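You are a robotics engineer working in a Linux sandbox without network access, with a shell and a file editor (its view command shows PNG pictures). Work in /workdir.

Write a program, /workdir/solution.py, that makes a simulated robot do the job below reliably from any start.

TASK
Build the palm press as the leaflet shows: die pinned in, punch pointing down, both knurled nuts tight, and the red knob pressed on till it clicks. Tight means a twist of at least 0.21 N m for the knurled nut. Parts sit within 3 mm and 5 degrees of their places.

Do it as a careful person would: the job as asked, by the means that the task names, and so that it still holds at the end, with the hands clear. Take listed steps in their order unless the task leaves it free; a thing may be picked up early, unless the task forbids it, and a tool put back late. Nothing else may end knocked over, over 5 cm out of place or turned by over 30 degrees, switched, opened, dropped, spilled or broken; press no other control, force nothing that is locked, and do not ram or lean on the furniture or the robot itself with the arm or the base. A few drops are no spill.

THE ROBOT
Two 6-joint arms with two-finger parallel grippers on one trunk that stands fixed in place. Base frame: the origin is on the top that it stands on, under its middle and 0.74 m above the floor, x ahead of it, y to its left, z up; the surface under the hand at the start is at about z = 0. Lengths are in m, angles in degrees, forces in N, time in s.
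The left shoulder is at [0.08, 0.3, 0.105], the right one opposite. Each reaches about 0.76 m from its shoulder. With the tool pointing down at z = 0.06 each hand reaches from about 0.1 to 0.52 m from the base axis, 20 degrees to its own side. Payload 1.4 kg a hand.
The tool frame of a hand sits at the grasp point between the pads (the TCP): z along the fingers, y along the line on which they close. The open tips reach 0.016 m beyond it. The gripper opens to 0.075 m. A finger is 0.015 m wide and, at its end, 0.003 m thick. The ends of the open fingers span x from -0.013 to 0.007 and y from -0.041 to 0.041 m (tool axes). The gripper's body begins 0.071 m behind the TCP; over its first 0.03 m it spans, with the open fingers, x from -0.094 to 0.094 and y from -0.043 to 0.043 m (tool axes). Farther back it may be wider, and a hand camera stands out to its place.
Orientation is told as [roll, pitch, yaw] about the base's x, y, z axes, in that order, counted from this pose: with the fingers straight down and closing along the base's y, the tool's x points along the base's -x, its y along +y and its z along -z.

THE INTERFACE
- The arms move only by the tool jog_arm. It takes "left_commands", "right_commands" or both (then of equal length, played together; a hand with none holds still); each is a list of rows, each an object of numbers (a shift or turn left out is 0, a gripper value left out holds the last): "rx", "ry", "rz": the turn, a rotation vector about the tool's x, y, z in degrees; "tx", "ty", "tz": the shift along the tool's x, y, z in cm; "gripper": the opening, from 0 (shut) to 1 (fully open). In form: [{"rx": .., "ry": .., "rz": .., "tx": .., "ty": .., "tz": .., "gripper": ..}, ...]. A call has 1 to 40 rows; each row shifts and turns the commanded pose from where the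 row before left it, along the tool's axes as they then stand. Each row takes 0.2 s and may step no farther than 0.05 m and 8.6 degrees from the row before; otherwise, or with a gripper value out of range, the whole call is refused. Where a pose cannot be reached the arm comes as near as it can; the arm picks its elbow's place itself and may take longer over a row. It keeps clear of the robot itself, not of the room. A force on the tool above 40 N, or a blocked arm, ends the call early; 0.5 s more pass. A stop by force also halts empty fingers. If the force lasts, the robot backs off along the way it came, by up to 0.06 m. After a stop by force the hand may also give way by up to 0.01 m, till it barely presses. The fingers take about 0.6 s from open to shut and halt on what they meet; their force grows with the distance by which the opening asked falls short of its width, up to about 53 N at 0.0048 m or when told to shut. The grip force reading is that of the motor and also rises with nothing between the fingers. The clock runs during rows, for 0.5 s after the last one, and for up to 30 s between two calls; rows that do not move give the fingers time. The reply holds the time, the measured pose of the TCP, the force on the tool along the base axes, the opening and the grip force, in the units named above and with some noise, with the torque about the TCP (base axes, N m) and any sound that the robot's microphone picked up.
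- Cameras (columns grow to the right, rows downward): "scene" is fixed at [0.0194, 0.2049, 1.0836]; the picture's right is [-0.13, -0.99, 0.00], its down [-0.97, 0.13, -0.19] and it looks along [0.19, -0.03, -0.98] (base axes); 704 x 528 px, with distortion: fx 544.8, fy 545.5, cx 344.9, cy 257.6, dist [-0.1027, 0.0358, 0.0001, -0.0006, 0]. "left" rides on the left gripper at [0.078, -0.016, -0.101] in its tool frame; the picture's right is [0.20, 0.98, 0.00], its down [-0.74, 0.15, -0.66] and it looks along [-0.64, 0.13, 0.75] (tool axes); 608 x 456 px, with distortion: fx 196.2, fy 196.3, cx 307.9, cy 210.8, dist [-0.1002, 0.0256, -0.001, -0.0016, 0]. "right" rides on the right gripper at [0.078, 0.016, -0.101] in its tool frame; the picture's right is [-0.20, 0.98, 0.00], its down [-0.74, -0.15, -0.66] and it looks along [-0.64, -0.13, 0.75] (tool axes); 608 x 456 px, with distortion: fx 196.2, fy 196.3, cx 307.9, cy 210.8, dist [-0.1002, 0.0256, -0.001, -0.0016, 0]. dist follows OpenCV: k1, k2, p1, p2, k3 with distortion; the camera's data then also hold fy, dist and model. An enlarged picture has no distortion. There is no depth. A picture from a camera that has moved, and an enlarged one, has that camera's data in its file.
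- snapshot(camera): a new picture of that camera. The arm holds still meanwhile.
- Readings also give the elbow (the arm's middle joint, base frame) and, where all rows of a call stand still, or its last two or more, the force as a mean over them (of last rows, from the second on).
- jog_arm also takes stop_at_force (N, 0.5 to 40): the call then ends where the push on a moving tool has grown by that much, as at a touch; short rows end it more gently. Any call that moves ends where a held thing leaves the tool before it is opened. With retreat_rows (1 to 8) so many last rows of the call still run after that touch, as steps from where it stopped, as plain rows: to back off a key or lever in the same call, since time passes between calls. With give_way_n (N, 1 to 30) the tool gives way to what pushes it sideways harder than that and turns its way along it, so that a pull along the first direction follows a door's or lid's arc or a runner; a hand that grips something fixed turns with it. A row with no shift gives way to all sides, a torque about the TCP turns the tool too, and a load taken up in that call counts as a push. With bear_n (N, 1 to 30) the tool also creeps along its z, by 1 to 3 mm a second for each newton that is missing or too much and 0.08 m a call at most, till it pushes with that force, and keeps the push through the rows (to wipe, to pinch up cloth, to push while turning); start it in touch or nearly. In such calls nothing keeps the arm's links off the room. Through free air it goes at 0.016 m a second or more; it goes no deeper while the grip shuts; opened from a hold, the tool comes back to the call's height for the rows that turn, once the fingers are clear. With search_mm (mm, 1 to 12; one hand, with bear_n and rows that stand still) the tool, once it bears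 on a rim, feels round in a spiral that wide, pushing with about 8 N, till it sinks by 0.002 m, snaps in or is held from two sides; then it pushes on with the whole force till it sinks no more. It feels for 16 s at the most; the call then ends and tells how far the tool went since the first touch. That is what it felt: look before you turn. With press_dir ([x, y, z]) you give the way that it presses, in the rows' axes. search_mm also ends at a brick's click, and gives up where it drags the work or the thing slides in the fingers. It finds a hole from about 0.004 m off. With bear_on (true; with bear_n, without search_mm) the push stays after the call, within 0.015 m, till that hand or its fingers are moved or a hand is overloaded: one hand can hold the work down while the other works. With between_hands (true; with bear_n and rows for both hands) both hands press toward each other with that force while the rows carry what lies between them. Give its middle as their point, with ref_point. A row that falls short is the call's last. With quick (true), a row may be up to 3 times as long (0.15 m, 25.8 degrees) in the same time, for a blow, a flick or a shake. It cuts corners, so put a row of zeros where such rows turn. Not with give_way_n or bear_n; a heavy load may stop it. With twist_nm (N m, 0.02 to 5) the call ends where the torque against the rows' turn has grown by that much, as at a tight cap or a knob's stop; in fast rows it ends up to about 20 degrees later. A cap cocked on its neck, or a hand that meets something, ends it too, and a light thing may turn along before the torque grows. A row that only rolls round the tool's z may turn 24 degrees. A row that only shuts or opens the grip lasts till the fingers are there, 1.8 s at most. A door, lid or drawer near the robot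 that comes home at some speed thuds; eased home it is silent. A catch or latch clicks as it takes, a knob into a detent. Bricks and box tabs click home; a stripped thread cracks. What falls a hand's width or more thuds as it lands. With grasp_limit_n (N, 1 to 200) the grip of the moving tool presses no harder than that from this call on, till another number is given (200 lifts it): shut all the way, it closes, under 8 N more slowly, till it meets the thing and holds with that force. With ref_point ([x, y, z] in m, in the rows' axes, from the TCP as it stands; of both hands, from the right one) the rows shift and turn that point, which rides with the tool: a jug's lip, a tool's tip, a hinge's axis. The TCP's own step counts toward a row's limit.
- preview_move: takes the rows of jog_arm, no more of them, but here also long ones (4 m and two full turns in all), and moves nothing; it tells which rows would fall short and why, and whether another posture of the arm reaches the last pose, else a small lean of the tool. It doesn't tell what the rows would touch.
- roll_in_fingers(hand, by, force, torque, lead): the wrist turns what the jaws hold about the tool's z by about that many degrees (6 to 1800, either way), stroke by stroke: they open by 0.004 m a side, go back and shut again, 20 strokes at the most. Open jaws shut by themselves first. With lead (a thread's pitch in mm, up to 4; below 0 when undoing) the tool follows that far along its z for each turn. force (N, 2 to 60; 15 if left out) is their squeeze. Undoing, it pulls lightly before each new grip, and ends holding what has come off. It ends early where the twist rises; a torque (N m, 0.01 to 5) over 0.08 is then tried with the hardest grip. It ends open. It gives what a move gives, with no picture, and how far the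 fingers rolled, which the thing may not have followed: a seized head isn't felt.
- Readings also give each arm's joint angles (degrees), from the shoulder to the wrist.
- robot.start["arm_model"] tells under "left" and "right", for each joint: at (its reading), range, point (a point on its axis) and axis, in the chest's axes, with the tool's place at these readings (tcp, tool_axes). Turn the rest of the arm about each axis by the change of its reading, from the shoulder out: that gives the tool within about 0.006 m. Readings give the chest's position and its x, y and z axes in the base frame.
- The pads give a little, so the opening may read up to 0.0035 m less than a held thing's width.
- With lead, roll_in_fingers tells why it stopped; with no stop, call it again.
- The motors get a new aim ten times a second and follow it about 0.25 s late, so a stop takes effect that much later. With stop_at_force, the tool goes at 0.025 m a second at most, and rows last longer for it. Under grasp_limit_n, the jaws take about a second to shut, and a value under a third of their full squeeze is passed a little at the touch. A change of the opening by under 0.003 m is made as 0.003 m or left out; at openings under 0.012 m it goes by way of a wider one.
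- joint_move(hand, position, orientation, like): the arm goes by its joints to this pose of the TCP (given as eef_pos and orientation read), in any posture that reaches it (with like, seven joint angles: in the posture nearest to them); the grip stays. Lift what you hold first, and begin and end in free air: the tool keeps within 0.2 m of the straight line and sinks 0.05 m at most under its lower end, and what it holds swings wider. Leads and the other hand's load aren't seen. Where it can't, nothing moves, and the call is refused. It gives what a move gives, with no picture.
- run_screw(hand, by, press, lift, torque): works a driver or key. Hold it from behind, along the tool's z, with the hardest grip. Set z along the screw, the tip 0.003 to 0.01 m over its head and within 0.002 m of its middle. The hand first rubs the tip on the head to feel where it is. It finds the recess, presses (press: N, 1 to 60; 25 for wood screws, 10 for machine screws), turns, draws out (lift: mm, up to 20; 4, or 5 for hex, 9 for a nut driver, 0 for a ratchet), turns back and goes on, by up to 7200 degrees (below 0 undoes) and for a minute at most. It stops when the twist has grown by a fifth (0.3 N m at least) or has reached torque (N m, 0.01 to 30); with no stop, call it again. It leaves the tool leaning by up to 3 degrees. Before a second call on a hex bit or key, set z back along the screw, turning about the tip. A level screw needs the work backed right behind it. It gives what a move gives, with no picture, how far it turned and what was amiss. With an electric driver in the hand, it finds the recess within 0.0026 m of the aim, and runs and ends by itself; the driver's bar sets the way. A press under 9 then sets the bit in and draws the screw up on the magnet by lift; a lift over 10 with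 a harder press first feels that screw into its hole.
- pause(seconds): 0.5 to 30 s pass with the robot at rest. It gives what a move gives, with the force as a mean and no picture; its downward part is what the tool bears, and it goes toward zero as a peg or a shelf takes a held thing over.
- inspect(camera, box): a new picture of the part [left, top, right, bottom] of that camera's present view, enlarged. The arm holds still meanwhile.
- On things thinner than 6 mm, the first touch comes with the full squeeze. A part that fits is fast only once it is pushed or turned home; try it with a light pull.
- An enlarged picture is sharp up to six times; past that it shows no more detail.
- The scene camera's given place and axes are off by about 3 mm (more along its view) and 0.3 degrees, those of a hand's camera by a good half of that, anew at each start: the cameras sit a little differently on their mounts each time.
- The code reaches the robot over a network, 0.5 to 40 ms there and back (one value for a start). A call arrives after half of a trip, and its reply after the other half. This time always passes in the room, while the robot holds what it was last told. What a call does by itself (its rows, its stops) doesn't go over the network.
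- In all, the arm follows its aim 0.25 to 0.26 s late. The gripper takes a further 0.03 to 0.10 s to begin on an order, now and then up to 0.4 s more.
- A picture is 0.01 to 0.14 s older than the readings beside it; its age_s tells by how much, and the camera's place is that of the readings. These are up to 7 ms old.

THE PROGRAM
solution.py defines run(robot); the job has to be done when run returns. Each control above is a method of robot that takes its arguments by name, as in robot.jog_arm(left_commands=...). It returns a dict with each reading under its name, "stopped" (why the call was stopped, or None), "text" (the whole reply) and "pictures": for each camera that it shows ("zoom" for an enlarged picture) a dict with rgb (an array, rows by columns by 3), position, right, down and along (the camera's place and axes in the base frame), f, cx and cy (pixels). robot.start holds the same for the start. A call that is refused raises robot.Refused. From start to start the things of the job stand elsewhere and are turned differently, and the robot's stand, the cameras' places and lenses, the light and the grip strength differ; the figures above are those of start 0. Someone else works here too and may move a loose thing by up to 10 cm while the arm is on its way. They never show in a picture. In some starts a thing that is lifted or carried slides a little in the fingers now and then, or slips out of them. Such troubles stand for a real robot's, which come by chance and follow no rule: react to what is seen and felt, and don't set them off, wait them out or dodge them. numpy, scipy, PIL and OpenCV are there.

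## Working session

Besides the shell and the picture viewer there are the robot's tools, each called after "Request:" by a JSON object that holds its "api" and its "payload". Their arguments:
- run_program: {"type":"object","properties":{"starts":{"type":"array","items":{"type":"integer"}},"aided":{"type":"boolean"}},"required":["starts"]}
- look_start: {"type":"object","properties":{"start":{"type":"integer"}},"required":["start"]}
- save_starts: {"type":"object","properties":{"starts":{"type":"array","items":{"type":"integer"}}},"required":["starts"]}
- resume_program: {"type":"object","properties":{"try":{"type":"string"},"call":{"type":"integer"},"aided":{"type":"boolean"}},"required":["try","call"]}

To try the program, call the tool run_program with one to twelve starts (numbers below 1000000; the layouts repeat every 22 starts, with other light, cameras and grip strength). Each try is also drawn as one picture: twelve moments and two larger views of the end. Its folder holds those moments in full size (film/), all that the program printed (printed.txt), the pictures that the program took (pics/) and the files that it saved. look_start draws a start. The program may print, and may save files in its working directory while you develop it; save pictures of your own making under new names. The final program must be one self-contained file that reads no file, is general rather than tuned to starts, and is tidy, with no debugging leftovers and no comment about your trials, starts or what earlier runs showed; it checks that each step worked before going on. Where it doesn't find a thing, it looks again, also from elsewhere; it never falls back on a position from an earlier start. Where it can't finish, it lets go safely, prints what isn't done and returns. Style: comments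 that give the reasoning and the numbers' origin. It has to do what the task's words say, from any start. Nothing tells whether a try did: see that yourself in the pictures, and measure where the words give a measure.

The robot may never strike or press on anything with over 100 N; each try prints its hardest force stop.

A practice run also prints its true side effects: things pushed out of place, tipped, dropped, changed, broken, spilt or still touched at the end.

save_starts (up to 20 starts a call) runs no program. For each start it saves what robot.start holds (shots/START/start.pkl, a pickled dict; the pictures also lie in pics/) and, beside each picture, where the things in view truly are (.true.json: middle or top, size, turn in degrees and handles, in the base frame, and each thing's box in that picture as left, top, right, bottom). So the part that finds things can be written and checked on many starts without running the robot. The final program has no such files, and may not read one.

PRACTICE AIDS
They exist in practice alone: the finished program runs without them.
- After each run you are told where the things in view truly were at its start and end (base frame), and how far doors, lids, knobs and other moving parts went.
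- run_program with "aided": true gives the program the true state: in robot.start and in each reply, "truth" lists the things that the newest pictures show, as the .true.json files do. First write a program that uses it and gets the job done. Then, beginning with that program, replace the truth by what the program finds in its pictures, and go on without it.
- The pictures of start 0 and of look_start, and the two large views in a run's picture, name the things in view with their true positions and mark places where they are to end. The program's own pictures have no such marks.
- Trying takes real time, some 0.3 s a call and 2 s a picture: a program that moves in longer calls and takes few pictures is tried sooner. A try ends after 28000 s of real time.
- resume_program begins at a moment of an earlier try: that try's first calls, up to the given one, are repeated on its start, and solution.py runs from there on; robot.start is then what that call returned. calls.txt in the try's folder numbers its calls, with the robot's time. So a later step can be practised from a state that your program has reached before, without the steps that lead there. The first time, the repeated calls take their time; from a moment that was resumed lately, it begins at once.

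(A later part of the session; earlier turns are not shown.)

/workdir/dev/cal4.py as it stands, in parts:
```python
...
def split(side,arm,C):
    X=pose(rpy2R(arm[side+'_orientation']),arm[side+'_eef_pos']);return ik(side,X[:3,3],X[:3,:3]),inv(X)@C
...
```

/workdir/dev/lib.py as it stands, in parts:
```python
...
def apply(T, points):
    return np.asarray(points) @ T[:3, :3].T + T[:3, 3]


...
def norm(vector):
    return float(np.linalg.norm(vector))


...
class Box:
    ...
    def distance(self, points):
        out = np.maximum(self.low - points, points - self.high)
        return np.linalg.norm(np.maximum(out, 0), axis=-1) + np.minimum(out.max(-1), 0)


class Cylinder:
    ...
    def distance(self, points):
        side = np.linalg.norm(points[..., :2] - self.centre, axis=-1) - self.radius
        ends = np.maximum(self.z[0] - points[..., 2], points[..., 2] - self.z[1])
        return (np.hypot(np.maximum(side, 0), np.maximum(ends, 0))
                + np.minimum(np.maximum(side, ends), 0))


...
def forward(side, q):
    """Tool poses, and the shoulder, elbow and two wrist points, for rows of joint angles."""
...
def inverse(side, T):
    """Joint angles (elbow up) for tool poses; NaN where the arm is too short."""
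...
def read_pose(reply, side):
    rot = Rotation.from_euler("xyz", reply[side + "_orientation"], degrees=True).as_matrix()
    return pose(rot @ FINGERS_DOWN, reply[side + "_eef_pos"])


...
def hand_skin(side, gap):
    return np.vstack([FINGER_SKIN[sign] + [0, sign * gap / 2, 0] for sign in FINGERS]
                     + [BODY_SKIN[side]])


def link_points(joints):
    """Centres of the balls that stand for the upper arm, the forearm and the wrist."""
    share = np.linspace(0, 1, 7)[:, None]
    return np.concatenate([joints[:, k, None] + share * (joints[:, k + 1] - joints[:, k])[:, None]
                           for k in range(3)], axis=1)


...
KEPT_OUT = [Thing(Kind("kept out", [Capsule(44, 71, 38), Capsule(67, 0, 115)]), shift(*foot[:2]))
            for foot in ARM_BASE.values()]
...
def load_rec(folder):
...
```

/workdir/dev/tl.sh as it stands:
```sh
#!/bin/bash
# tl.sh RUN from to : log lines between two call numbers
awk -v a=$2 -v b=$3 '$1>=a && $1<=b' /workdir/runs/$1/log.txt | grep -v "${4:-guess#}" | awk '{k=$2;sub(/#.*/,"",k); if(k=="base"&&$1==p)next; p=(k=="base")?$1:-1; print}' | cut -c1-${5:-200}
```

```bash
cd /workdir/dev; sed -n 331,600p src/70_handling.py; cat src/80_fastening.py
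```

```text
    note("held", picture, kind, T, ag=agreement, moved=between(thing.T, T), grip=apply(inv(tool) @ T, kind.middle))
    keep_held(picture, arm, T)
    if agreement < max(0.3, 0.45 * thing.agreement):
        raise Trouble(f"the {kind.name} does not sit in the fingers as it was taken")
    thing.T, thing.agreement, arm.grip = T, agreement, inv(tool) @ T


def pick(table, arm, thing, grip):
    gap = min(grip.width + SPARE_GAP, FULL_GAP)
    table.travel(arm, arm.error.joints(grip.over(thing.T, LIFT))[0], gap)
    covariance = measure_lying(table, arm, thing, doubt_of(thing.T, 5, 4) + spread(0, 1.7, 0.5, 0), 15 * MM)
    arm.line(grip.over(thing.T, 20 * MM))
    if thing.kind is not SPRING:    # from this near its coils would be taken for its rims
        measure_lying(table, arm, thing, covariance + spread(1, 0.5, 0.3, 0.3), 3 * MM)
    arm.line(grip.over(thing.T, 2 * MM), 6 * MM)
    arm.settle(thing.T @ grip.T, 0.8 * MM)
    before = arm.pose
    arm.width = grip.width
    arm.set_gap(grip.width + 3 * MM)
    arm.set_gap(grip.width - SQUEEZE, 3 * MM)
    note("shut", gap=arm.opening, force=arm.reply[arm.side + "_grip_force"], aim=between(thing.T @ grip.T, before),
         pulled=between(before, arm.pose))
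    if not arm.holding:
        raise NotThere(f"the fingers closed to {arm.opening / MM:.0f} mm on the {thing.kind.name}", thing)
    # The pads take out what the hand was off across them; what it was off along them stays.
    off = inv(arm.pose) @ thing.T @ grip.T
    arm.grip = pose(ry(turn_of(off[:3, :3])[1]), off[:3, 3] * [1, 0, 1]) @ inv(grip.T)
    arm.held, thing.agreement, thing.score = thing, 0.0, 2.0
    measure_held(table, arm)
    arm.line(raised(arm.pose, LIFT), 6 * MM)
    if not arm.holding:
        raise Trouble(f"the {thing.kind.name} stayed behind")
    if table.floor(thing.middle):
        table.withdraw(arm)


def lower(arm, goal, height, step):
    """Go down the line over `goal` to this height; False if the part is held up on the way."""
    for _ in range(30):
        now = arm.height_over(goal)
        if now < height + 1.5 * MM:
            return True
        aim = max(height, now - step)
        arm.line(raised(goal, aim) @ inv(arm.grip), 3 * MM, free=False)
        note("lower", aim=aim, off=between(raised(goal, aim), arm.pose @ arm.grip), force=arm.reply[arm.side + "_contact_force"], push=arm.push)
        astray = norm(between(goal, arm.pose @ arm.grip)[:2])
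        if astray > 6 * MM:
            raise Trouble(f"the {arm.held.kind.name} is pushed {astray / MM:.0f} mm aside")
        if arm.height_over(goal) - aim > 0.7 * (now - aim) and arm.push > 6 * MM:
            break
    return False


def let_go(table, arm, T):
    """Stop pushing, open the fingers a little and go up; the part is left at T."""
    relaxed = arm.joints(arm.pose)[0] + arm.bias
    arm.send([relaxed + arm.bearing(arm.q)])
    # The lead that bore the part's weight goes as the fingers open.
    arm.send([relaxed] * 3, arm.opening + np.array([0.5, 1, 1]) * (LET_GO + 2 * MM))
    arm.held.T, arm.held = T, None
    table.withdraw(arm)


def set_down(table, arm, goal):
    """Put the held part on the table at about this pose.

    Unless it stands upright there, it may still roll or tip; then it is forgotten, and the place
    where to look for it is returned.
    """
    thing = arm.held
    table.travel(arm, arm.error.joints(raised(goal, LIFT) @ inv(arm.grip))[0])
    above = raised(goal, 10 * MM) @ inv(arm.grip)
    arm.line(above, 6 * MM)
    arm.settle(above, 1.5 * MM)
    # The table's height is known to a few millimetres here, so feel for it.
    lower(arm, goal, -10 * MM, 3 * MM)
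    let_go(table, arm, raised(arm.pose @ arm.grip, -arm.height_over(goal)))
    if tipped(thing.kind, goal) < 3 * DEG and abs(thing.corners[:, 2].min()) < 3 * MM:
        return None
    return table.lose(thing, thing.middle)


def put_aside(table, arm):
    """Set the held part down on a free spot, if the arm can in one of its resting poses."""
    thing, grip = arm.held, Grip(inv(arm.grip), arm.width)
    thing.T = arm.pose @ arm.grip
    goals = [goal for _, _, goal in ways_to_set_down(arm, thing.kind, thing.T, grip)]
    goals.sort(key=lambda goal: tipped(thing.kind, goal))
    for goal in [*goals, thing.kind.resting(thing.T[:3, :3])]:
        poses = [place @ goal for place in placings(free_spots(table, thing))]
        q = joints_above(arm, [T @ grip.T for T in poses], np.linspace(0, LIFT, 4))
        for k in np.argsort(-comfort(q), kind="stable")[:20]:
            if comfort(q[k]) > 0 and table.clearance(arm, q[k], arm.width, table.standing()).min() > -MM:
                return set_down(table, arm, poses[k])
    raise Trouble(f"there is no place to set the {thing.kind.name} down")


# ---------------------------------------------------------------- seating

def stud_points(table):
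    """For each stud, points on its tip and its foot."""
    return [apply(table.base.T, np.array([(x + dx, y + dy, z) for z in (POST_TOP + 8, STUD_TOP)
                                          for dx, dy in ((4, 0), (-4, 0), (0, 4), (0, -4))]) * MM)
            for x, y in POSTS]


def with_press(table, arm, picture):
    """Tell the picture about the parts that are built in or held."""
    if arm.held:
        arm.held.T = arm.pose @ arm.grip
    picture.hiders = picture.hiders + [(t.kind.solids, t.T) for t in table.things
                                       if t.built or t is arm.held]
    return picture


def sight_press(table, arm, doubt):
    """Correct the hand's pose, which may be `doubt` mm off, by pictures of the base and the studs."""
    view = with_press(table, arm, arm.view())
    studs = [points for points in stud_points(table) if view.shows(points).mean() > 0.3]
    pictures = [arm.look(table.base.corners)] + [arm.look(points, 12) for points in studs]
    camera, agreement, _ = locate_camera(
        table, [with_press(table, arm, picture) for picture in pictures], [table.base.T],
        spread(doubt, doubt, doubt / 4, doubt / 4), (16, 10, 6, 4, 3, 2))
    # Built-in parts cover much of the base; few edges suffice if they lie just where they should.
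    moved = norm(apply(arm.view().T @ inv(camera), table.base.middle) - table.base.middle)
    if agreement < (0.25 if moved < 2 * doubt * MM else 0.4):
        raise NotThere("the press is not where it was seen", table.base)
    arm.fix = camera @ inv(arm.error.tool(arm.q)[0] @ arm.error.seat())


def beside(table, arm, tool):
    """A pose near `tool` from which the held part does not cover the studs."""
    def studs_in_view(T):
        view = arm.view(T)
        view.hiders = [(arm.held.kind.solids, T @ arm.grip)]
        return with_press(table, arm, view).shows(np.vstack(stud_points(table))).mean()

    options = [tool @ shift(y=y * MM) for y in (0, 25, -25, 35, -35)]
    options = [T for T in options if joint_room(arm.joints(T))[0] > DEG and table.clearance(
        arm, arm.joints(T), arm.width, table.standing(), arm.load)[0] > 6 * MM] or [tool]
    return max(options, key=lambda T: studs_in_view(T) - 8 * norm(T[:3, 3] - tool[:3, 3]))


def hover(table, arm, seat, goal):
    """Carry the part over its seat, steered by pictures of it and of the press."""
    waiting = beside(table, arm, raised(goal, seat.hover) @ inv(arm.grip))
    table.travel(arm, arm.error.joints(waiting)[0])
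    arm.settle(waiting, 2.5 * MM)
    measure_held(table, arm)
    sight_press(table, arm, 2)
    above = raised(goal, seat.hover) @ inv(arm.grip)
    arm.line(above, 6 * MM)
    arm.settle(above, 1 * MM if seat.hover > seat.entries[0] + 20 * MM else 2.5 * MM)


def line_up(table, arm, seat, goal, entry):
    """Look again, and bring the part's marks to 2.5 mm over what they have to enter."""
    measure_held(table, arm)
    sight_press(table, arm, 0.6)
    above = raised(goal, entry + 2.5 * MM) @ inv(arm.grip)
    arm.line(above, 4 * MM)
    arm.settle(above, 0.5 * MM, apply(arm.grip, seat.marks))
    note("start", off=between(above, arm.pose))


def centre_on_stud(arm, above):
    """Touch the stud inside the held ring from four sides; the middle tells how the ring truly sits."""
    for axis in rz(heading_of(arm.pose)).T[:2]:
        touches = []
        for sense in (1, -1):
            # The play is 2.5 mm each way, the ring may be as far off, and friction takes 2 mm.
            arm.line(pose(at=sense * 7 * MM * axis) @ above @ inv(arm.grip), 3 * MM, free=False)
            touches.append((apply(arm.pose @ arm.grip, (0, 0, 8 * MM)) - above[:3, 3]) @ axis)
        note("touch", a=touches[0], b=touches[1])
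        arm.grip = inv(arm.pose) @ pose(at=-np.mean(touches) * axis) @ arm.pose @ arm.grip
    arm.line(above @ inv(arm.grip), 3 * MM)
    arm.settle(above @ inv(arm.grip), 0.5 * MM, apply(arm.grip, [(0, 0, 0)]))


def enter(table, arm, seat, goal, entry, depth):
    """Get the part past one thing that it has to slip over or into, down to `depth` over its seat."""
    def past():
        return arm.height_over(goal) < max(entry - 4 * MM, depth + 1.5 * MM)

    # A ring that has the stud inside it cannot be far off, so it is tried without another look.
    on_stud = seat.slides and entry < seat.entries[0]
    for attempt, aside in enumerate((0, 3.5, -7, 10.5, -14)):
        if not on_stud:
            if seat.kind is SPRING:
                # It is not measured in the fingers, so try to either side along the pads.
                arm.grip = shift(aside * MM) @ arm.grip
            line_up(table, arm, seat, goal, entry)
        elif attempt:
            centre_on_stud(arm, raised(goal, arm.height_over(goal)))
        if lower(arm, goal, depth, 4 * MM) or past():
            return
        rim = max(arm.height_over(goal), entry)
        # The robot's own search takes a spring's giving way for the hole.
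        if seat.kind is not SPRING or attempt > 1:
            arm.feel_for_hole()
            note("felt", off=between(goal, arm.pose @ arm.grip), text=arm.reply["stopped"])
            if past():
                return
        arm.line(raised(goal, rim + 3.5 * MM) @ inv(arm.grip), 4 * MM, free=False)
    raise Trouble(f"the {seat.kind.name} does not go in")


def insert(table, arm, seat, goal, release):
    """Lower the part over or into each thing that it meets, down to `release` over its seat."""
    def go_down(height, short):
        if not lower(arm, goal, height, 15 * MM) and arm.height_over(goal) > height + short:
            raise Trouble(f"the {seat.kind.name} is held up {arm.height_over(goal) / MM:.0f} mm over its place")

    for entry in seat.entries[seat.entries >= release]:
        go_down(entry + 4 * MM, 8 * MM)
        enter(table, arm, seat, goal, entry, max(release, entry - 6 * MM))
    # A ring that is on its post finds the rest of the way by itself.
    go_down(release, 50 * MM if seat.slides else 5 * MM)
    note("down", by=arm.height_over(goal))


def seen_at(table, arm, thing, T, higher):
    """Look for a part at pose T in the press, or up to so much higher. Returns its pose, or None."""
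    kind = thing.kind

    def shown(tool):
        view = among_things(table, arm, arm.view(tool), thing)
        return view.shows(apply(T, kind.skin)).mean()

    def best_fit(starts):
        picture = arm.look(np.vstack([apply(start, kind.corners) for start in starts]), 10)
        among_things(table, arm, picture, thing)
        seen, agreement = max((fit(kind.solids, start, [picture], spread(1, 2.5, 1.5, 1.5), (14, 10, 7, 5, 3, 3, 2),
                                   kind.middle)[:2] for start in starts), key=lambda result: result[1])
        note("after", picture, kind, seen, ag=agreement, off=between(T, seen), shown=shown(arm.pose))
        return seen, agreement

    others = sorted(views_of_base(table, arm), key=lambda q: -shown(arm.error.tool(q)[0]))[:2]
    elsewhere = [*(raised(T, height) for height in np.arange(0, higher, 5 * MM)),
                 *(pose(at=rz(angle) @ [4 * MM, 0, 0]) @ raised(T, height)
                   for angle in np.arange(4) * np.pi / 2 for height in (0, 5 * MM))]
    found = [(None, 0.35)]
    for q in [None] * int(shown(arm.pose) > 0.4) + others:
        if q is not None:
            table.travel(arm, q, FULL_GAP)
        sight_press(table, arm, 2)
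        seen, agreement = best_fit([T])
        if agreement > 0.35 and norm(apply(seen, kind.middle) - apply(T, kind.middle)) < 2.7 * MM:
            return seen
        found.append(best_fit(elsewhere))
    return max(found, key=lambda result: result[1])[0]


# ---------------------------------------------------------------- screwing on a nut

# Twists in N m, over what the wrist's friction shows while the nut runs free. The job asks for
# 0.21; the margin is for the reading's error.
TWIST_AIM, TWIST_ENOUGH = 0.48, 0.33


def twist_home(arm, goal, idle):
    """Wind the soft wrist up 3 degrees at a time. Returns the greatest twist that the nut bore."""
    start, axis, borne = arm.pose, pose(at=goal[:3, 3]), 0.0
    for angle in np.arange(3, 46, 3) * DEG:
        aim = axis @ spin(-angle) @ inv(axis) @ start
        if joint_room(arm.joints(aim))[0] < DEG:
            break
        stopped = arm.send(arm.joints(aim)[[0, 0, 0]] + arm.bias)
        twist, lag = arm.reply[arm.side + "_torque"][2] - idle, between(aim, arm.pose)[5]
        note("twist", twist=str(round(twist, 2)), lag=lag / DEG, why=stopped)
        # A twist that is real also bends the wrist, by about 11 degrees for each N m.
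        if lag > 2.5 * DEG:
            borne = max(borne, twist)
        if stopped or borne > TWIST_AIM:
            break
    arm.go_slack()
    return borne


def screw_on(table, arm, seat, goal):
    """Set the held nut on its stud and run it down, in clockwise strokes as long as the arm makes."""
    def turned(angles):
        # The pads are long enough to hold the nut all along its 7 mm of thread from one height.
        return arm.joints([raised(goal, 3 * MM) @ spin(angle) @ inv(arm.grip) for angle in angles])

    def now():
        return yaw_of(inv(goal) @ arm.pose @ arm.grip)

    def swing(angle):
        """With open fingers, turn the hand round the stud to this angle."""
        arm.set_gap(arm.width + 9 * MM, 30 * MM)
        path = turned(np.linspace(now(), angle, int(abs(angle - now()) / (8 * DEG)) + 2)[1:])
        # A swing that ends short only makes the next stroke shorter.
        with contextlib.suppress(Trouble):
            arm.follow(path)

    def regrip(angle):
        swing(angle)
        arm.set_gap(arm.width - SQUEEZE, 30 * MM)
        if not arm.holding:
            raise Trouble("the nut is no longer on its stud")

    line_up(table, arm, seat, goal, seat.entries[0])
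    lower(arm, goal, 0, 3 * MM)
    note("on stud", by=arm.height_over(goal))
    angles = np.arange(120, -150, -6) * DEG
    q = turned(angles)
    barred = (comfort(q[:, None]) < 0.3) | (
        table.clearance(arm, np.nan_to_num(q), arm.width + 9 * MM, table.standing()) < 0)
    first = angles[barred & (angles > 0)].min(initial=126 * DEG) - 6 * DEG
    last = angles[barred & (angles < 0)].max(initial=-150 * DEG) + 6 * DEG
    if last > -45 * DEG:
        raise Trouble("the hand has no room to turn the nut")
    start, total, borne, idle = 0, 0, 0, []
    # The thread is 5.5 turns long.
    while total < 9 * 2 * np.pi and borne < TWIST_ENOUGH:
        stroke = turned(np.arange(start, last - DEG, -6 * DEG))
        stopped = arm.send(arm.with_lead(stroke, free=False), twist_nm=0.3)
        total += max(start - now(), 30 * DEG)
        note("stroke", total=total / DEG, tq=str(arm.reply[arm.side + "_torque"][2]), why=stopped, off=between(goal, arm.pose @ arm.grip))
        if stopped:
            regrip(min(first, last + 70 * DEG))
            borne = twist_home(arm, goal, np.clip(np.median(idle or [0.15]), 0.05, 0.3))
        else:
            idle.append(arm.reply[arm.side + "_torque"][2])
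        if borne < TWIST_ENOUGH:
            regrip(start := first)
    if borne < TWIST_ENOUGH:
        raise Trouble("the nut turns without getting tight")
    swing(0)
    print(f"The nut is tight: it bore {borne:.2f} N m after {total / (2 * np.pi):.1f} turns.")


# ---------------------------------------------------------------- pressing on the knob

def bear_down(arm, T, force):
    """Push the held part, whose pose is to stay T, straight down with this force.

    The wrist is far softer than the shoulder, so a command that merely lies lower would tip the
    hand. Instead each joint is led by the torque that this force asks of it.
    """
    q = arm.joints(T @ inv(arm.grip))[0]
    if joint_room(q) < 0:
        raise Trouble(f"the {arm.side} arm cannot press there")
    lead = arm.lifting(q, -force)
    aim = q + arm.bias + lead + arm.slack * np.clip(lead / (0.5 * DEG), -1, 1)
    return arm.send(np.linspace(inverse(arm.side, arm.command)[0], aim, 4)[[1, 2, 3, 3]])


def press_on(table, arm, seat, goal):
    """Slip the held knob over the rod's tip and press, harder by 3 N a step, till it clicks."""
    insert(table, arm, seat, goal, 0)
    heard, force = len(arm.sounds), 1
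    # 28 N here reads as about 31 N, safely under the robot's own stop at 40 N.
    while force < 28 and not {"snap", "click"} & set(arm.sounds[heard:]):
        force += 3
        stopped = bear_down(arm, raised(goal, arm.height_over(goal)), force)
        note("press", force=force, off=between(goal, arm.pose @ arm.grip), f=arm.reply[arm.side + "_contact_force"], why=stopped, heard=arm.sounds[heard:])
        if stopped:
            break
    # The ram has sunk on its springs; let it rise again gently.
    for force in range(force - 4, -1, -4):
        bear_down(arm, raised(goal, arm.height_over(goal)), force)
    if not {"snap", "click"} & set(arm.sounds[heard:]):
        raise Trouble("the knob does not click")
```

```bash
cd /workdir/dev; cat o_oor.py; python3 o_oor.py 035 2>&1 | cut -c1-330 | head -50; cat src/60_survey.py
```

```text
from lib import *
import glob
for folder in sorted(glob.glob('/workdir/runs/%s*'%sys.argv[1])):
    L=load_rec(folder);prev=None;c=0
    for n,name,kw,r in L:
        t=r.get('text','')
        if ('out of reach' in t or 'blocked' in t) and c<4:
            c+=1
            side='left' if 'left_commands' in kw else 'right'
            print(folder[-7:],n,side,len(kw.get(side+'_commands',[])),'q0',np.round(prev[side+'_joint angles']),'q1',np.round(r[side+'_joint angles']),r[side+'_eef_pos'],'\n    ',[l for l in t.split('\n') if 'reach' in l or 'blocked' in l][0][:400])
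        if 'left_joint angles' in r: prev=r
tart114 717 right 25 q0 [52.  8.  0. 68. 84. 90. 95.] q1 [-18. -26.   0. 139.  72.  84.  26.] [0.1617, -0.2944, 0.0702] 
     right hand out of reach, approached as far as the arm can: row 23 (row 23: the arm would meet the robot's body; short by 0.004 m and 0.0 degrees)
tart118 892 right 3 q0 [-13. -28.   0. 148.  69. 119. 111.] q1 [-13. -28.   0. 148.  69. 119. 111.] [0.1628, -0.3702, 0.0292] 
     right hand out of reach, approached as far as the arm can: row 1 (row 1: the arm would meet the robot's body; short by 0.004 m and 1.0 degrees)
tart118 896 right 11 q0 [-13. -28.   0. 148.  69. 119. 111.] q1 [-12. -28.   0. 148.  70. 119. 111.] [0.1606, -0.3691, 0.03] 
     right hand out of reach, approached as far as the arm can: row 1 (row 1: the arm would meet the robot's body; short by 0.007 m and 0.0 degrees)
tart118 900 right 10 q0 [-12. -28.   0. 148.  70. 119. 111.] q1 [-13. -29.   0. 148.  70. 119. 111.] [0.1605, -0.3694, 0.0319] 
     right hand out of reach, approached as far as the arm can: row 1 (row 1: the arm would meet the robot's body; short by 0.01 m and 0.0 degrees)
tart118 904 right 10 q0 [-13. -29.   0. 148.  70. 119. 111.] q1 [-13. -29.   0. 148.  70. 119. 111.] [0.1607, -0.3694, 0.0319] 
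     right hand out of reach, approached as far as the arm can: row 1 (row 1: the arm would meet the robot's body; short by 0.012 m and 0.0 degrees)
tart123 1031 left 40 q0 [-25. -13.   0.  75.  83.  88.  -0.] q1 [ 95.  34.   0.  57.  71.  67. -68.] [-0.0102, -0.1695, 0.1498] 
     left hand out of reach, approached as far as the arm can: row 36 (row 36: the arm would meet the other arm; short by 0.023 m and 2.0 degrees)
tart124 191 left 5 q0 [ 73.  56.   0.  42.  68.  45. -72.] q1 [ 73.  56.   0.  43.  68.  45. -72.] [0.1306, -0.232, 0.056] 
     left hand out of reach, approached as far as the arm can: row 2 (row 2: the arm would meet the robot's body; short by 0.004 m and 0.0 degrees)
tart124 234 left 5 q0 [ 73.  56.   0.  42.  68.  45. -72.] q1 [ 73.  56.   0.  42.  68.  45. -72.] [0.1281, -0.2313, 0.0611] 
     left hand out of reach, approached as far as the arm can: row 2 (row 2: the arm would meet the robot's body; short by 0.005 m and 0.0 degrees)


# ---------------------------------------------------------------- learning the arms' errors

def locate_camera(table, pictures, starts, covariance, reaches):
    """Fit the base from each start; returns the camera's true pose, the agreement and the covariance."""
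    picture = pictures[0]
    seen, agreement, covariance = max(
        (fit(BASE.solids, start, pictures, covariance, reaches, apply(inv(start), picture.eye))
         for start in starts), key=lambda result: result[1])
    camera = table.base.T @ inv(seen) @ picture.T
    for each in pictures: note("base", each, BASE, seen, ag=agreement, moved=between(picture.T, camera))
    return camera, agreement, covariance


def learn_from_base(table, arm, loose):
    """One sighting for the arm's error model; `loose` while the camera may be several degrees off."""
    picture = arm.look(table.base.corners, 25 if loose else 10)
    base = table.base.T
    starts = [base]
    if loose:
        clues = Clues(picture, base[:3, 3], 2.5 * MM)
        for _ in range(2):
            middle = picture.project(base[:3, 3])
            old, new = picture.rays([middle, middle + clues.match(BASE, base, 20)[1]])
            swing = turn(np.cross(old, new) / norm(old) / norm(new))
            base = pose(swing, picture.eye - swing @ picture.eye) @ base
        starts = [nudged(base, np.r_[0, 0, 0, new / norm(new) * roll * DEG]) for roll in (0, -4, 4)]
    camera, agreement, covariance = locate_camera(
        table, [picture], starts, spread(20, 20, 5, 5) if loose else spread(5, 5, 1.5, 1.5),
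        (20, 14, 10, 8, 5, 4, 3, 2) if loose else (10, 6, 4, 3, 2))
    if agreement > 0.55:
        arm.error.learn(arm.q, camera, covariance)
    return agreement > 0.55


def views_of_base(table, arm):
    """Postures that differ in every joint and from which the hand's camera sees the base."""
    toward = np.arctan2(*(table.base.T[:3, 3] - ARM_BASE[arm.side])[1::-1])
    # Heading (from the line to the base), tilt, the tool's distance from the base, its height.
    for heading, tilt, back, height in ((0, 25, 60, 230), (-45, 30, 40, 240), (-85, 15, 0, 220),
                                        (-20, 45, 100, 220), (20, 20, 130, 210), (50, 35, 40, 230),
                                        (90, 15, 30, 215), (10, 25, -10, 215)):
        heading = toward + heading * DEG
        at = table.base.T[:3, 3] + rz(heading) @ [-back * MM, 0, height * MM]
        # The wrist bends only so far: lean the hand outward till the arm reaches the pose.
        poses = [nudged(hand(at, heading, tilt * DEG), np.r_[0, 0, 0, rz(toward) @ [0, -lean * DEG, 0]])
                 for lean in range(0, 40, 5)]
        q = arm.error.joints(poses)
        q = q[joint_room(q) > 4 * DEG][:1]
        if len(q) and table.clearance(arm, q, FULL_GAP, table.standing())[0] > 25 * MM:
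            yield q[0]


def calibrate(table, arm):
    learnt = 0
    for q in views_of_base(table, arm):
        table.travel(arm, q)
        learnt += learn_from_base(table, arm, loose=learnt < 3)
    if learnt < 4:
        raise Trouble(f"the {arm.side} hand's camera does not make out the press base")


def find_base(table, camera):
    """Look for the base with this camera; a hand first turns to the middle of the table."""
    for arm in table.arms:
        table.park(arm)
    if camera in table.arms:
        table.travel(camera, np.r_[50 * DEG, LIFTED, 0])
    table.things = []
    survey(table, camera, [BASE])
    if not table.things:
        raise Trouble("the press base is not in view")
    T = table.best(BASE)[0].T
    table.base = Thing(BASE, shift(*T[:2, 3]) @ spin(yaw_of(T)))
    table.things = [table.base]


def set_up(table):
    """Find the base, learn both arms' errors from it, and look the table over."""
    for camera in (table.scene, *table.arms):
        try:
            find_base(table, camera)
            for arm in table.arms:
                arm.error.forget()
                calibrate(table, arm)
                if arm is table.arms[0]:
                    # The arm knows better than that first view where on the table the base is.
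                    table.base.T = arm.error.recentre() @ table.base.T
                table.travel(arm, np.r_[35 * DEG, LIFTED, 0])
                find_leaflet(table, arm.snapshot())
            table.things += [Thing(wall, shift(*table.base.T[:2, 3])) for wall in WALLS]
            return look_over(table, [*PARTS, BLOCK, REST])
        except Trouble as trouble:
            last = trouble
    raise last
```

```bash
cd /workdir/dev; cat > o_kept.py <<'EOF'
from lib import *
cases=[('right',[-18,-26,139,72,84,26],0.044),('right',[-13,-28,148,69,119,111],0.056),('left',[73,56,42,68,45,-72],0.03)]
for run,n,side in [('035_start114',717,'right'),('035_start118',892,'right'),('035_start118',896,'right'),('035_start118',904,'right'),('035_start124',191,'left'),('035_start124',234,'left')]:
    L=load_rec('/workdir/runs/'+run)
    for m,name,kw,r in L:
        if m==n:
            T=read_pose(r,side); q=inverse(side,T); gap=r[side+'_finger_gap']
            skin=hand_skin(side,gap); P=apply(T,skin)
            for k,K in enumerate(KEPT_OUT):
                d=K.distance(P); i=d.argmin()
                if d[i]<0.05: print(run,n,'foot',k,'d mm',round(d[i]*1000,1),'tool pt',np.round(skin[i]*1000),'world',np.round(P[i]*1000),'gap',gap, 'rad',np.round(np.hypot(P[i,0]-0.06,abs(P[i,1])-0.3)*1000))
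            joints=forward(side,q)[1]
            links=link_points(joints)[0]
            print('    upper', np.round(np.linalg.norm(links[:7,None]-P[None],axis=2).min(1)*1000))
EOF
python3 o_kept.py; ./tl.sh 035_start118 885 900 '' 250
```

```text
035_start114 717 foot 1 d mm 4.9 tool pt [  7. -47. -48.] world [ 126. -329.  116.] gap 0.0429 rad 72.0
    upper [ 52.  74.  79.  91. 119. 154. 193.]
035_start118 892 foot 1 d mm 2.8 tool pt [-42. -54. -64.] world [ 113. -344.  104.] gap 0.0563 rad 69.0
    upper [ 50.  79. 109. 140. 177. 216. 255.]
035_start118 896 foot 1 d mm 0.9 tool pt [-42. -54. -64.] world [ 111. -344.  105.] gap 0.0563 rad 67.0
    upper [ 48.  77. 107. 139. 175. 214. 254.]
035_start118 904 foot 1 d mm 0.5 tool pt [-33. -54. -64.] world [ 115. -337.  103.] gap 0.0563 rad 66.0
    upper [ 48.  77. 106. 138. 174. 213. 253.]
035_start124 191 foot 1 d mm 5.1 tool pt [ -7. -18.  16.] world [ 107. -225.   50.] gap 0.0302 rad 89.0
    upper [451. 417. 382. 350. 319. 286. 255.]
035_start124 234 foot 1 d mm 4.3 tool pt [ -7. -18.  16.] world [ 105. -224.   55.] gap 0.0302 rad 88.0
    upper [449. 415. 381. 348. 318. 285. 255.]
885 lying#244 knob merit=0.98 ag=0.90 moved=[-0.02  1.96  1.59 -0.63  0.19  0.01] at=[ 163.2  -376.01   16.46]
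887 lying#245 knob merit=0.95 ag=0.94 moved=[-0.16 -0.01 -0.17 -0.13  0.16 -0.  ] at=[ 163.08 -375.98   16.29]
893 TROUBLE  why=the right arm stopped: out of reach
897 TROUBLE  why=the right arm stopped: out of reach
```

```bash
cd /workdir/dev; cat src/20_shapes.py | sed -n 1,161p
```

```text
# ---------------------------------------------------------------- solids
# Every thing is a few boxes and cylinders in a frame of its own, given in mm. The same solids
# serve to draw its edges, to tell what it hides and to keep the hand clear of it.

SKIN = 0.2 * MM     # an edge lying on a solid's surface does not count as hidden by that solid


class Box:
    def __init__(self, x, y, z, paint=None, edges=True):
        self.low, self.high = np.array([x, y, z], float).T * MM
        self.paint, self.edges = paint, edges
        self.corners = np.array(list(itertools.product(*zip(self.low, self.high))))

    def outline(self, eye, step):
        """Points and directions along the edges that border a face turned to the eye."""
        points, along = [np.zeros((0, 3))], [np.zeros((0, 3))]
        for a, b, c in ((0, 1, 2), (1, 2, 0), (2, 0, 1)):
            n = max(2, int((self.high[a] - self.low[a]) / step))
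            run = self.low[a] + (np.arange(n) + 0.5) / n * (self.high[a] - self.low[a])
            faces = [((self.low[k], eye[k] < self.low[k]), (self.high[k], eye[k] > self.high[k]))
                     for k in (b, c)]
            for (at_b, sees_b), (at_c, sees_c) in itertools.product(*faces):
                if sees_b or sees_c:
                    p = np.empty((n, 3))
                    p[:, a], p[:, b], p[:, c] = run, at_b, at_c
                    points.append(p)
                    along.append(np.tile(np.eye(3)[a], (n, 1)))
        return np.vstack(points), np.vstack(along)

    def hides(self, eye, points):
        ray = points - eye
        ray[np.abs(ray) < 1e-9] = 1e-9
        a, b = (self.low + SKIN - eye) / ray, (self.high - SKIN - eye) / ray
        enter, leave = np.minimum(a, b).max(1), np.maximum(a, b).min(1)
        return (enter < leave) & (enter < 1) & (leave > 0)

    def distance(self, points):
        out = np.maximum(self.low - points, points - self.high)
        return np.linalg.norm(np.maximum(out, 0), axis=-1) + np.minimum(out.max(-1), 0)


class Cylinder:
    """Upright, from z[0] to z[1], with bevels of 45 degrees added on at its foot and its top."""

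    def __init__(self, diameter, z, paint=None, at=(0, 0), edges=True, bevels=(0, 0)):
        self.centre, self.radius, self.z = np.array(at) * MM, diameter * MM / 2, np.array(z) * MM
        self.paint, self.edges, self.bevels = paint, edges, np.array(bevels) * MM
        self.corners = np.vstack([self.rim(height, 16)[0] for height in self.z + self.bevels * [-1, 1]])

    def rim(self, height, n):
        angle = (np.arange(n) + 0.5) * 2 * np.pi / n
        out = np.c_[np.cos(angle), np.sin(angle), np.zeros(n)]
        return np.r_[self.centre, height] + self.radius * out, np.cross(UP, out), out

    def outline(self, eye, step):
        """The seen parts of both rims and the two lines where the side turns away."""
        points, along = [], []
        for height, bevel, sense in zip(self.z, self.bevels, (-1, 1)):
            p, t, out = self.rim(height, max(12, int(2 * np.pi * self.radius / step)))
            side, face = ((eye - p) * out).sum(1), (eye[2] - height) * sense
            rims = [(p, (side > 0) | (face + side * (bevel > 0) > 0))]
            if bevel:
                rims.append((p + bevel * (sense * UP - out), (face + side > 0) | (face > bevel)))
            points += [rim[seen] for rim, seen in rims]
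            along += [t[seen] for _, seen in rims]
        off = eye[:2] - self.centre
        if norm(off) > 1.05 * self.radius:
            n = max(2, int((self.z[1] - self.z[0]) / step))
            run = self.z[0] + (np.arange(n) + 0.5) / n * (self.z[1] - self.z[0])
            for side in (1, -1):
                angle = np.arctan2(off[1], off[0]) + side * np.arccos(self.radius / norm(off))
                foot = self.centre + self.radius * np.array([np.cos(angle), np.sin(angle)])
                points.append(np.c_[np.tile(foot, (n, 1)), run])
                along.append(np.tile(UP, (n, 1)))
        return np.vstack(points), np.vstack(along)

    def hides(self, eye, points):
        ray, off = points - eye, eye[:2] - self.centre
        ray[np.abs(ray) < 1e-9] = 1e-9
        a, b = (ray[:, :2] ** 2).sum(1), ray[:, :2] @ off
        square = b * b - a * (off @ off - (self.radius - SKIN) ** 2)
        root = np.sqrt(np.maximum(square, 0))
        foot, top = (self.z[0] + SKIN - eye[2]) / ray[:, 2], (self.z[1] - SKIN - eye[2]) / ray[:, 2]
        enter = np.maximum((-b - root) / a, np.minimum(foot, top))
        leave = np.minimum((-b + root) / a, np.maximum(foot, top))
        return (square > 0) & (enter < leave) & (enter < 1) & (leave > 0)

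    def distance(self, points):
        side = np.linalg.norm(points[..., :2] - self.centre, axis=-1) - self.radius
        ends = np.maximum(self.z[0] - points[..., 2], points[..., 2] - self.z[1])
        return (np.hypot(np.maximum(side, 0), np.maximum(ends, 0))
                + np.minimum(np.maximum(side, ends), 0))


class Circle(Cylinder):
    """The rim of a hole or an inlay, on a face that looks up (facing 1) or down (-1)."""

    def __init__(self, diameter, z, at=(0, 0), facing=1, paint=None):
        super().__init__(diameter, (z, z), paint, at)
        self.facing = facing

    def outline(self, eye, step):
        p, t, _ = self.rim(self.z[0], max(12, int(2 * np.pi * self.radius / step)))
        n = len(p) if (eye[2] - self.z[0]) * self.facing > 0 else 0
        return p[:n], t[:n]

    def hides(self, eye, points):
        return np.zeros(len(points), bool)

    def distance(self, points):
        return np.ones(points.shape[:-1])


class Wedge:
    """A convex piece of the robot; it hides things, but its edges are not used."""

    def __init__(self, corners):
        self.corners, self.paint, self.edges = np.array(corners, float) * MM, None, False
        planes = np.unique(ConvexHull(self.corners).equations.round(9), axis=0)
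        self.normals, self.offsets = planes[:, :3], planes[:, 3]

    def hides(self, eye, points):
        rate = (points - eye) @ self.normals.T
        rate[np.abs(rate) < 1e-9] = 1e-9
        cut = -(self.normals @ eye + self.offsets) / rate
        enter, leave = np.where(rate < 0, cut, 0).max(1), np.where(rate > 0, cut, 1).min(1)
        return enter < leave

    def distance(self, points):
        return (points @ self.normals.T + self.offsets).max(-1)


class Capsule:
    """All within `radius` of a level line along y; it is only kept clear of."""

    def __init__(self, radius, half_length, z):
        self.radius, self.line = radius * MM, Box((0, 0), (-half_length, half_length), (z, z))
        self.corners = Box((-radius, radius), (-half_length - radius, half_length + radius),
                           (z - radius, z + radius)).corners
        self.paint, self.edges = None, False

    def distance(self, points):
        return self.line.distance(points) - self.radius


def surface_points(solids, step=6 * MM):
    """Points spread over the solids' surfaces, for tests of clearance."""
    found = []
    for solid in solids:
        if isinstance(solid, Circle):
            continue
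        points = [solid.corners]
        for triangle in solid.corners[ConvexHull(solid.corners).simplices]:
            n = int(max(norm(triangle[k] - triangle[k - 1]) for k in range(3)) / step * 2) + 1
            shares = [(i, j, n - i - j) for i in range(n + 1) for j in range(n + 1 - i)]
            points.append(np.array(shares) / n @ triangle)
        points = np.vstack(points)
        first = np.unique(np.round(points / step), axis=0, return_index=True)[1]
        found.append(points[np.union1d(first, np.arange(len(solid.corners)))])
    return np.vstack(found)
```

```bash
cd /workdir/dev; cat > o_felt.py <<'EOF'
import glob,re,sys
for f in sorted(glob.glob('/workdir/runs/03[0-9]*/log.txt')):
    kind=None;last=[]
    for l in open(f):
        m=re.search(r'=====plan\s+kind=(\S+( \S+)?) merit',l)
        if m: kind=m.group(1)
        if ' lower ' in l: last=l
        if ' felt' in l:
            o=re.search(r'off=\[(.*?)\]',l).group(1).split()[:3]; p=re.search(r'off=\[(.*?)\]',last).group(1).split()[:3]; a=re.search(r'aim=(\S+)',last).group(1)
            print(f.split('/')[3][:3],f.split('/')[3][9:],l.split()[0],kind,'before',p,'aim',a,'after',o,l.split('text=')[1].strip()[:70])
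EOF
python3 o_felt.py | sort -k4,4 -s | cut -c1-190
```

```text
030 70 265 None before ['0.25', '0.76', '3.75'] aim 100.5mm after ['1.', '2.83', '103.68'] None
030 70 281 None before ['0.43', '-0.29', '3.68'] aim 99.2mm after ['0.29', '0.27', '99.3'] None
030 70 292 None before ['0.36', '-0.06', '3.51'] aim 99.3mm after ['-0.49', '0.67', '46.08'] None
030 70 353 None before ['-0.71', '0.47', '3.13'] aim 100.2mm after ['0.21', '1.3', '27.91'] None
030 70 397 None before ['-0.48', '0.03', '3.17'] aim 80.0mm after ['-1.55', '1.42', '83.35'] None
030 70 415 None before ['-1.09', '-0.46', '3.36'] aim 79.6mm after ['-0.72', '-0.52', '83.85'] None
030 70 432 None before ['0.02', '0.42', '3.12'] aim 80.0mm after ['-0.47', '-0.2', '83.37'] None
030 70 446 None before ['0.', '0.8', '3.82'] aim 79.3mm after ['-0.97', '-0.4', '83.28'] None
030 70 472 None before ['-1.1', '-0.08', '3.35'] aim 78.9mm after ['-1.23', '-1.04', '82.71'] None
030 70 486 None before ['-0.13', '0.67', '3.46'] aim 79.6mm after ['-0.26', '-0.78', '83.4'] None
030 70 503 None before ['-0.2', '0.81', '3.29'] aim 79.8mm after ['-0.83', '-0.34', '83.24'] None
030 70 517 None before ['-0.73', '0.08', '3.52'] aim 78.9mm after ['-2.21', '2.39', '43.57'] None
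030 70 560 None before ['0.35', '-1.67', '3.21'] aim 78.6mm after ['1.44', '-3.21', '9.04'] None
030 71 162 None before ['1.09', '-0.7', '3.05'] aim 0.3mm after ['-0.15', '0.07', '0.02'] None
030 71 276 None before ['0.01', '0.88', '3.3'] aim 122.8mm after ['0.4', '1.22', '49.05'] None
030 74 141 None before ['1.35', '-2.56', '3.46'] aim 4.3mm after ['-1.03', '-0.45', '1.96'] None
030 74 152 None before ['-0.24', '-0.75', '3.7'] aim 1.0mm after ['-0.65', '-0.9', '1.93'] None
030 74 167 None before ['1.99', '-3.1', '2.88'] aim 4.7mm after ['0.3', '-0.62', '2.19'] None
030 74 431 None before ['0.6', '-1.02', '3.68'] aim 78.7mm after ['-0.26', '0.66', '9.01'] None
030 75 128 None before ['0.52', '-0.59', '3.22'] aim 2.3mm after ['1.61', '0.6', '2.88'] None
030 75 279 None before ['0.2', '-0.98', '3.74'] aim 97.1mm after ['3.58', '-2.62', '33.43'] None
030 75 486 None before ['-1.56', '-0.39', '3.52'] aim 25.3mm after ['-1.12', '-0.34', '0.12'] None
030 75 536 None before ['-0.9', '-0.28', '3.06'] aim 25.3mm after ['-0.58', '-0.21', '-0.16'] None
030 76 197 None before ['1.47', '2.01', '3.67'] aim 13.9mm after ['10.58', '10.3', '18.62'] None
030 76 316 None before ['0.73', '0.24', '3.22'] aim 100.8mm after ['-1.29', '-0.31', '92.72'] None
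030 76 344 None before ['0.87', '0.41', '3.91'] aim 100.3mm after ['-1.48', '0.31', '93.3'] None
030 76 454 None before ['-1.43', '0.66', '3.67'] aim 80.6mm after ['-0.3', '1.17', '84.93'] None
030 76 473 None before ['0.79', '1.11', '3.83'] aim 80.4mm after ['-0.31', '1.08', '84.6'] None
030 76 490 None before ['1.27', '1.25', '3.58'] aim 80.6mm after ['0.95', '1.27', '84.12'] None
030 76 507 None before ['0.26', '0.73', '3.5'] aim 80.4mm after ['1.85', '1.76', '84.37'] None
030 76 738 None before ['0.21', '-0.34', '3.09'] aim 25.9mm after ['-1.48', '-0.04', '-0.33'] None
030 76 782 None before ['-0.39', '-0.64', '3.49'] aim 25.4mm after ['-0.82', '-0.67', '0.53'] None
030 76 1081 None before ['0.66', '0.86', '3.62'] aim 38.9mm after ['4.94', '6.37', '42.65'] None
030 77 164 None before ['1.11', '-1.66', '3.31'] aim 3.9mm after ['1.06', '0.39', '-0.67'] None
030 77 297 None before ['-0.18', '0.68', '3.5'] aim 100.9mm after ['1.44', '2.13', '104.31'] None
030 77 313 None before ['0.34', '-0.3', '3.81'] aim 100.3mm after ['-0.83', '0.83', '86.5'] None
030 77 405 None before ['0.15', '0.6', '2.87'] aim 103.0mm after ['0.74', '1.62', '28.88'] None
030 77 506 None before ['-0.07', '0.31', '2.99'] aim 25.9mm after ['0.56', '-0.55', '0.15'] None
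030 77 545 None before ['0.24', '-0.16', '3.29'] aim 24.9mm after ['0.37', '-0.79', '-0.11'] None
030 77 583 None before ['-0.29', '2.03', '3.85'] aim 16.2mm after ['1.8', '4.37', '19.6'] None
030 77 600 None before ['1.06', '1.43', '3.25'] aim 18.0mm after ['1.51', '3.91', '19.95'] None
030 77 614 None before ['0.94', '1.19', '3.49'] aim 14.1mm after ['0.98', '0.76', '-1.12'] None
030 77 973 None before ['0.6', '0.54', '3.7'] aim 38.8mm after ['12.53', '13.13', '41.62'] None
030 79 288 None before ['-0.07', '-1.04', '3.85'] aim 14.4mm after ['1.58', '-3.16', '-0.68'] None
030 79 306 None before ['0.09', '-0.76', '2.89'] aim 5.8mm after ['2.19', '-4.69', '-0.41'] None
030 80 269 None before ['-0.39', '-0.66', '3.4'] aim 99.7mm after ['1.26', '0.46', '34.4'] None
030 80 310 None before ['0.8', '0.03', '3.62'] aim 100.5mm after ['2.62', '-0.64', '34.09'] None
030 80 350 None before ['0.31', '0.01', '3.65'] aim 80.0mm after ['0.7', '0.18', '84.24'] None
030 80 365 None before ['-0.05', '-0.48', '3.81'] aim 80.1mm after ['0.21', '-0.88', '84.29'] None
030 80 374 None before ['-0.85', '-0.55', '3.39'] aim 80.5mm after ['0.55', '-0.44', '84.44'] None
030 80 383 None before ['0.06', '-0.6', '3.79'] aim 80.0mm after ['0.6', '-0.01', '84.47'] None
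030 80 587 None before ['0.23', '1.61', '2.12'] aim 23.0mm after ['1.39', '4.28', '-1.3'] None
030 80 627 None before ['-0.52', '1.48', '3.52'] aim 26.2mm after ['0.06', '2.13', '30.41'] None
030 83 226 None before ['2.12', '-3.3', '3.67'] aim 13.2mm after ['6.45', '-19.83', '14.59'] None
030 83 240 None before ['0.94', '-2.5', '3.71'] aim 13.4mm after ['9.56', '-21.07', '14.86'] None
030 83 257 None before ['1.01', '-0.38', '3.19'] aim 6.9mm after ['3.7', '-3.73', '1.68'] None
030 83 343 None before ['0.59', '-1.4', '3.19'] aim 101.0mm after ['1.89', '-3.6', '104.13'] None
033 100 549 None before ['1.56', '0.47', '3.84'] aim 26.1mm after ['0.34', '0.31', '7.02'] None
033 103 488 None before ['0.91', '-1.03', '4.08'] aim 44.2mm after ['0.57', '-1.22', '29.96'] None
033 103 493 None before ['-0.23', '-1.86', '3.68'] aim 25.8mm after ['-0.29', '-2.23', '31.02'] None
033 104 497 None before ['1.21', '-1.13', '3.73'] aim 26.0mm after ['0.53', '-2.95', '30.63'] None
033 104 516 None before ['1.23', '-0.31', '3.02'] aim 25.4mm after ['-0.08', '-1.02', '-0.07'] None
033 104 810 None before ['0.47', '-0.14', '3.91'] aim 38.7mm after ['7.57', '3.25', '43.04'] None
033 106 170 None before ['2.61', '-2.49', '2.86'] aim 3.5mm after ['0.99', '-3.4', '5.'] None
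033 106 183 None before ['1.78', '-0.37', '3.3'] aim 1.9mm after ['2.72', '0.47', '0.3'] None
033 106 470 None before ['0.31', '-0.23', '3.76'] aim 79.0mm after ['0.53', '-0.27', '83.11'] None
033 106 630 None before ['0.05', '0.49', '3.7'] aim 25.0mm after ['-0.88', '1.05', '-0.18'] None
033 107 238 None before ['0.3', '0.49', '3.62'] aim 97.3mm after ['2.36', '2.5', '30.1'] None
033 107 583 None before ['0.45', '1.07', '3.58'] aim 17.1mm after ['1.5', '2.77', '20.05'] None
033 107 600 None before ['0.65', '0.86', '3.29'] aim 17.3mm after ['2.14', '2.36', '20.04'] None
033 107 618 None before ['1.37', '-0.09', '3.13'] aim 17.2mm after ['1.82', '2.56', '19.86'] None
033 107 636 None before ['1.45', '1.05', '3.82'] aim 16.5mm after ['2.72', '2.68', '19.29'] None
033 107 651 None before ['1.16', '0.82', '3.59'] aim 15.5mm after ['1.08', '3.72', '18.22'] None
033 107 672 None before ['0.26', '0.6', '3.68'] aim 16.1mm after ['0.2', '4.62', '18.07'] None
033 107 685 None before ['0.91', '1.55', '3.5'] aim 16.4mm after ['0.28', '7.88', '10.1'] None
033 108 121 None before ['0.98', '-1.12', '3.51'] aim 3.6mm after ['-0.28', '-0.31', '0.48'] None
033 108 448 None before ['0.74', '-0.19', '3.62'] aim 42.3mm after ['2.3', '-2.47', '44.04'] None
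033 109 841 None before ['-0.57', '0.56', '2.81'] aim 37.8mm after ['3.32', '-5.24', '-0.07'] None
033 109 858 None before ['2.39', '-2.17', '3.84'] aim 2.7mm after ['1.98', '-4.15', '0.76'] None
033 45 191 None before ['1.01', '0.53', '2.88'] aim 15.6mm after ['7.27', '12.36', '18.02'] None
033 45 333 None before ['0.75', '-0.88', '3.19'] aim 97.0mm after ['2.5', '-2.46', '30.9'] None
033 45 1028 None before ['0.2', '1.06', '3.59'] aim 38.7mm after ['6.', '10.22', '43.1'] None
033 72 152 None before ['0.64', '2.46', '4.2'] aim 3.5mm after ['0.39', '1.32', '0.88'] None
033 72 204 None before ['1.04', '1.52', '4.'] aim 16.3mm after ['1.92', '5.88', '-0.32'] None
033 73 619 None before ['1.89', '1.27', '3.66'] aim 16.0mm after ['1.46', '4.87', '18.33'] None
033 73 967 None before ['0.24', '0.35', '3.3'] aim 39.2mm after ['7.24', '9.63', '43.2'] None
033 83 229 None before ['-0.38', '0.05', '3.79'] aim 100.0mm after ['-0.6', '1.59', '29.22'] None
033 83 452 None before ['0.23', '0.38', '3.62'] aim 25.3mm after ['-0.42', '0.55', '-0.05'] None
035 110 130 None before ['-0.54', '-1.39', '3.26'] aim 1.7mm after ['-1.54', '0.94', '1.12'] None
035 110 508 None before ['0.53', '-1.22', '3.49'] aim 45.6mm after ['-0.02', '-0.9', '30.71'] None
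035 110 513 None before ['-0.11', '-1.3', '3.82'] aim 26.4mm after ['-0.28', '-2.', '31.67'] None
035 111 240 None before ['-0.56', '0.78', '3.1'] aim 11.4mm after ['0.49', '1.81', '-0.52'] None
035 111 554 None before ['0.87', '-1.32', '3.51'] aim 26.2mm after ['1.44', '-1.88', '30.53'] None
035 113 135 None before ['0.22', '-0.86', '3.57'] aim 3.5mm after ['0.18', '0.73', '1.47'] None
035 113 360 None before ['-0.22', '-0.85', '3.17'] aim 78.4mm after ['0.4', '-0.95', '82.28'] None
035 114 278 None before ['0.34', '-1.22', '3.47'] aim 99.0mm after ['2.31', '-0.1', '27.61'] None
035 115 208 None before ['0.48', '0.71', '2.9'] aim 10.3mm after ['1.77', '2.53', '-0.45'] None
035 115 573 None before ['0.5', '-0.71', '3.42'] aim 27.2mm after ['0.28', '-2.55', '30.91'] None
035 115 931 None before ['-0.34', '0.9', '3.59'] aim 38.2mm after ['6.26', '6.82', '42.58'] None
035 115 942 None before ['-0.29', '1.', '3.5'] aim 38.8mm after ['5.83', '9.03', '42.59'] None
035 118 128 None before ['1.43', '-1.51', '3.32'] aim 3.5mm after ['1.52', '-0.42', '-0.18'] None
035 118 167 None before ['0.59', '1.26', '3.19'] aim 15.5mm after ['-0.67', '0.39', '1.91'] None
035 118 843 None before ['1.24', '-2.32', '3.95'] aim 38.2mm after ['25.42', '1.22', '-4.37'] None
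035 119 131 None before ['1.77', '-2.18', '3.1'] aim 1.9mm after ['1.72', '-2.65', '4.46'] None
035 119 190 None before ['-0.14', '2.34', '3.72'] aim 16.1mm after ['7.25', '12.77', '17.77'] None
035 119 205 None before ['-0.51', '0.61', '3.7'] aim 12.1mm after ['0.02', '2.32', '0.47'] None
035 119 488 None before ['0.67', '-1.22', '3.05'] aim 41.8mm after ['1.35', '-0.61', '-0.59'] None
035 119 531 None before ['1.12', '-0.71', '3.8'] aim 26.4mm after ['0.59', '1.49', '29.91'] None
035 120 241 None before ['0.47', '0.28', '3.52'] aim 97.3mm after ['2.09', '2.38', '35.36'] None
035 120 289 None before ['0.16', '-0.09', '3.61'] aim 99.4mm after ['-1.41', '-0.09', '20.8'] None
035 120 505 None before ['-0.37', '-0.28', '3.5'] aim 25.9mm after ['-0.38', '0.05', '0.85'] None
035 121 296 None before ['-0.3', '-0.96', '3.37'] aim 97.4mm after ['1.3', '-2.24', '35.7'] None
035 121 483 None before ['0.82', '0.27', '2.62'] aim 77.0mm after ['-0.49', '2.56', '80.4'] None
035 121 949 None before ['1.86', '-1.78', '3.2'] aim 38.2mm after ['23.21', '1.85', '-2.99'] None
035 121 979 None before ['-0.08', '-0.43', '3.27'] aim 37.3mm after ['-1.28', '0.07', '0.14'] None
035 123 224 None before ['0.01', '0.18', '3.7'] aim 5.7mm after ['0.39', '0.84', '0.69'] None
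035 123 721 None before ['1.06', '0.08', '3.53'] aim 16.7mm after ['2.36', '1.2', '19.9'] None
035 123 998 None before ['-0.27', '1.79', '3.92'] aim 39.1mm after ['4.37', '7.89', '43.18'] None
035 124 635 None before ['-0.08', '-0.18', '2.33'] aim 58.0mm after ['3.78', '-0.53', '4.53'] None
035 124 702 None before ['1.7', '-0.14', '3.38'] aim 27.9mm after ['0.5', '1.92', '31.79'] None
035 124 1089 None before ['1.52', '-1.02', '3.7'] aim 38.2mm after ['11.68', '-13.49', '42.26'] None
035 124 1120 None before ['-0.64', '0.21', '3.17'] aim 6.5mm after ['1.7', '-7.12', '0.24'] None
```

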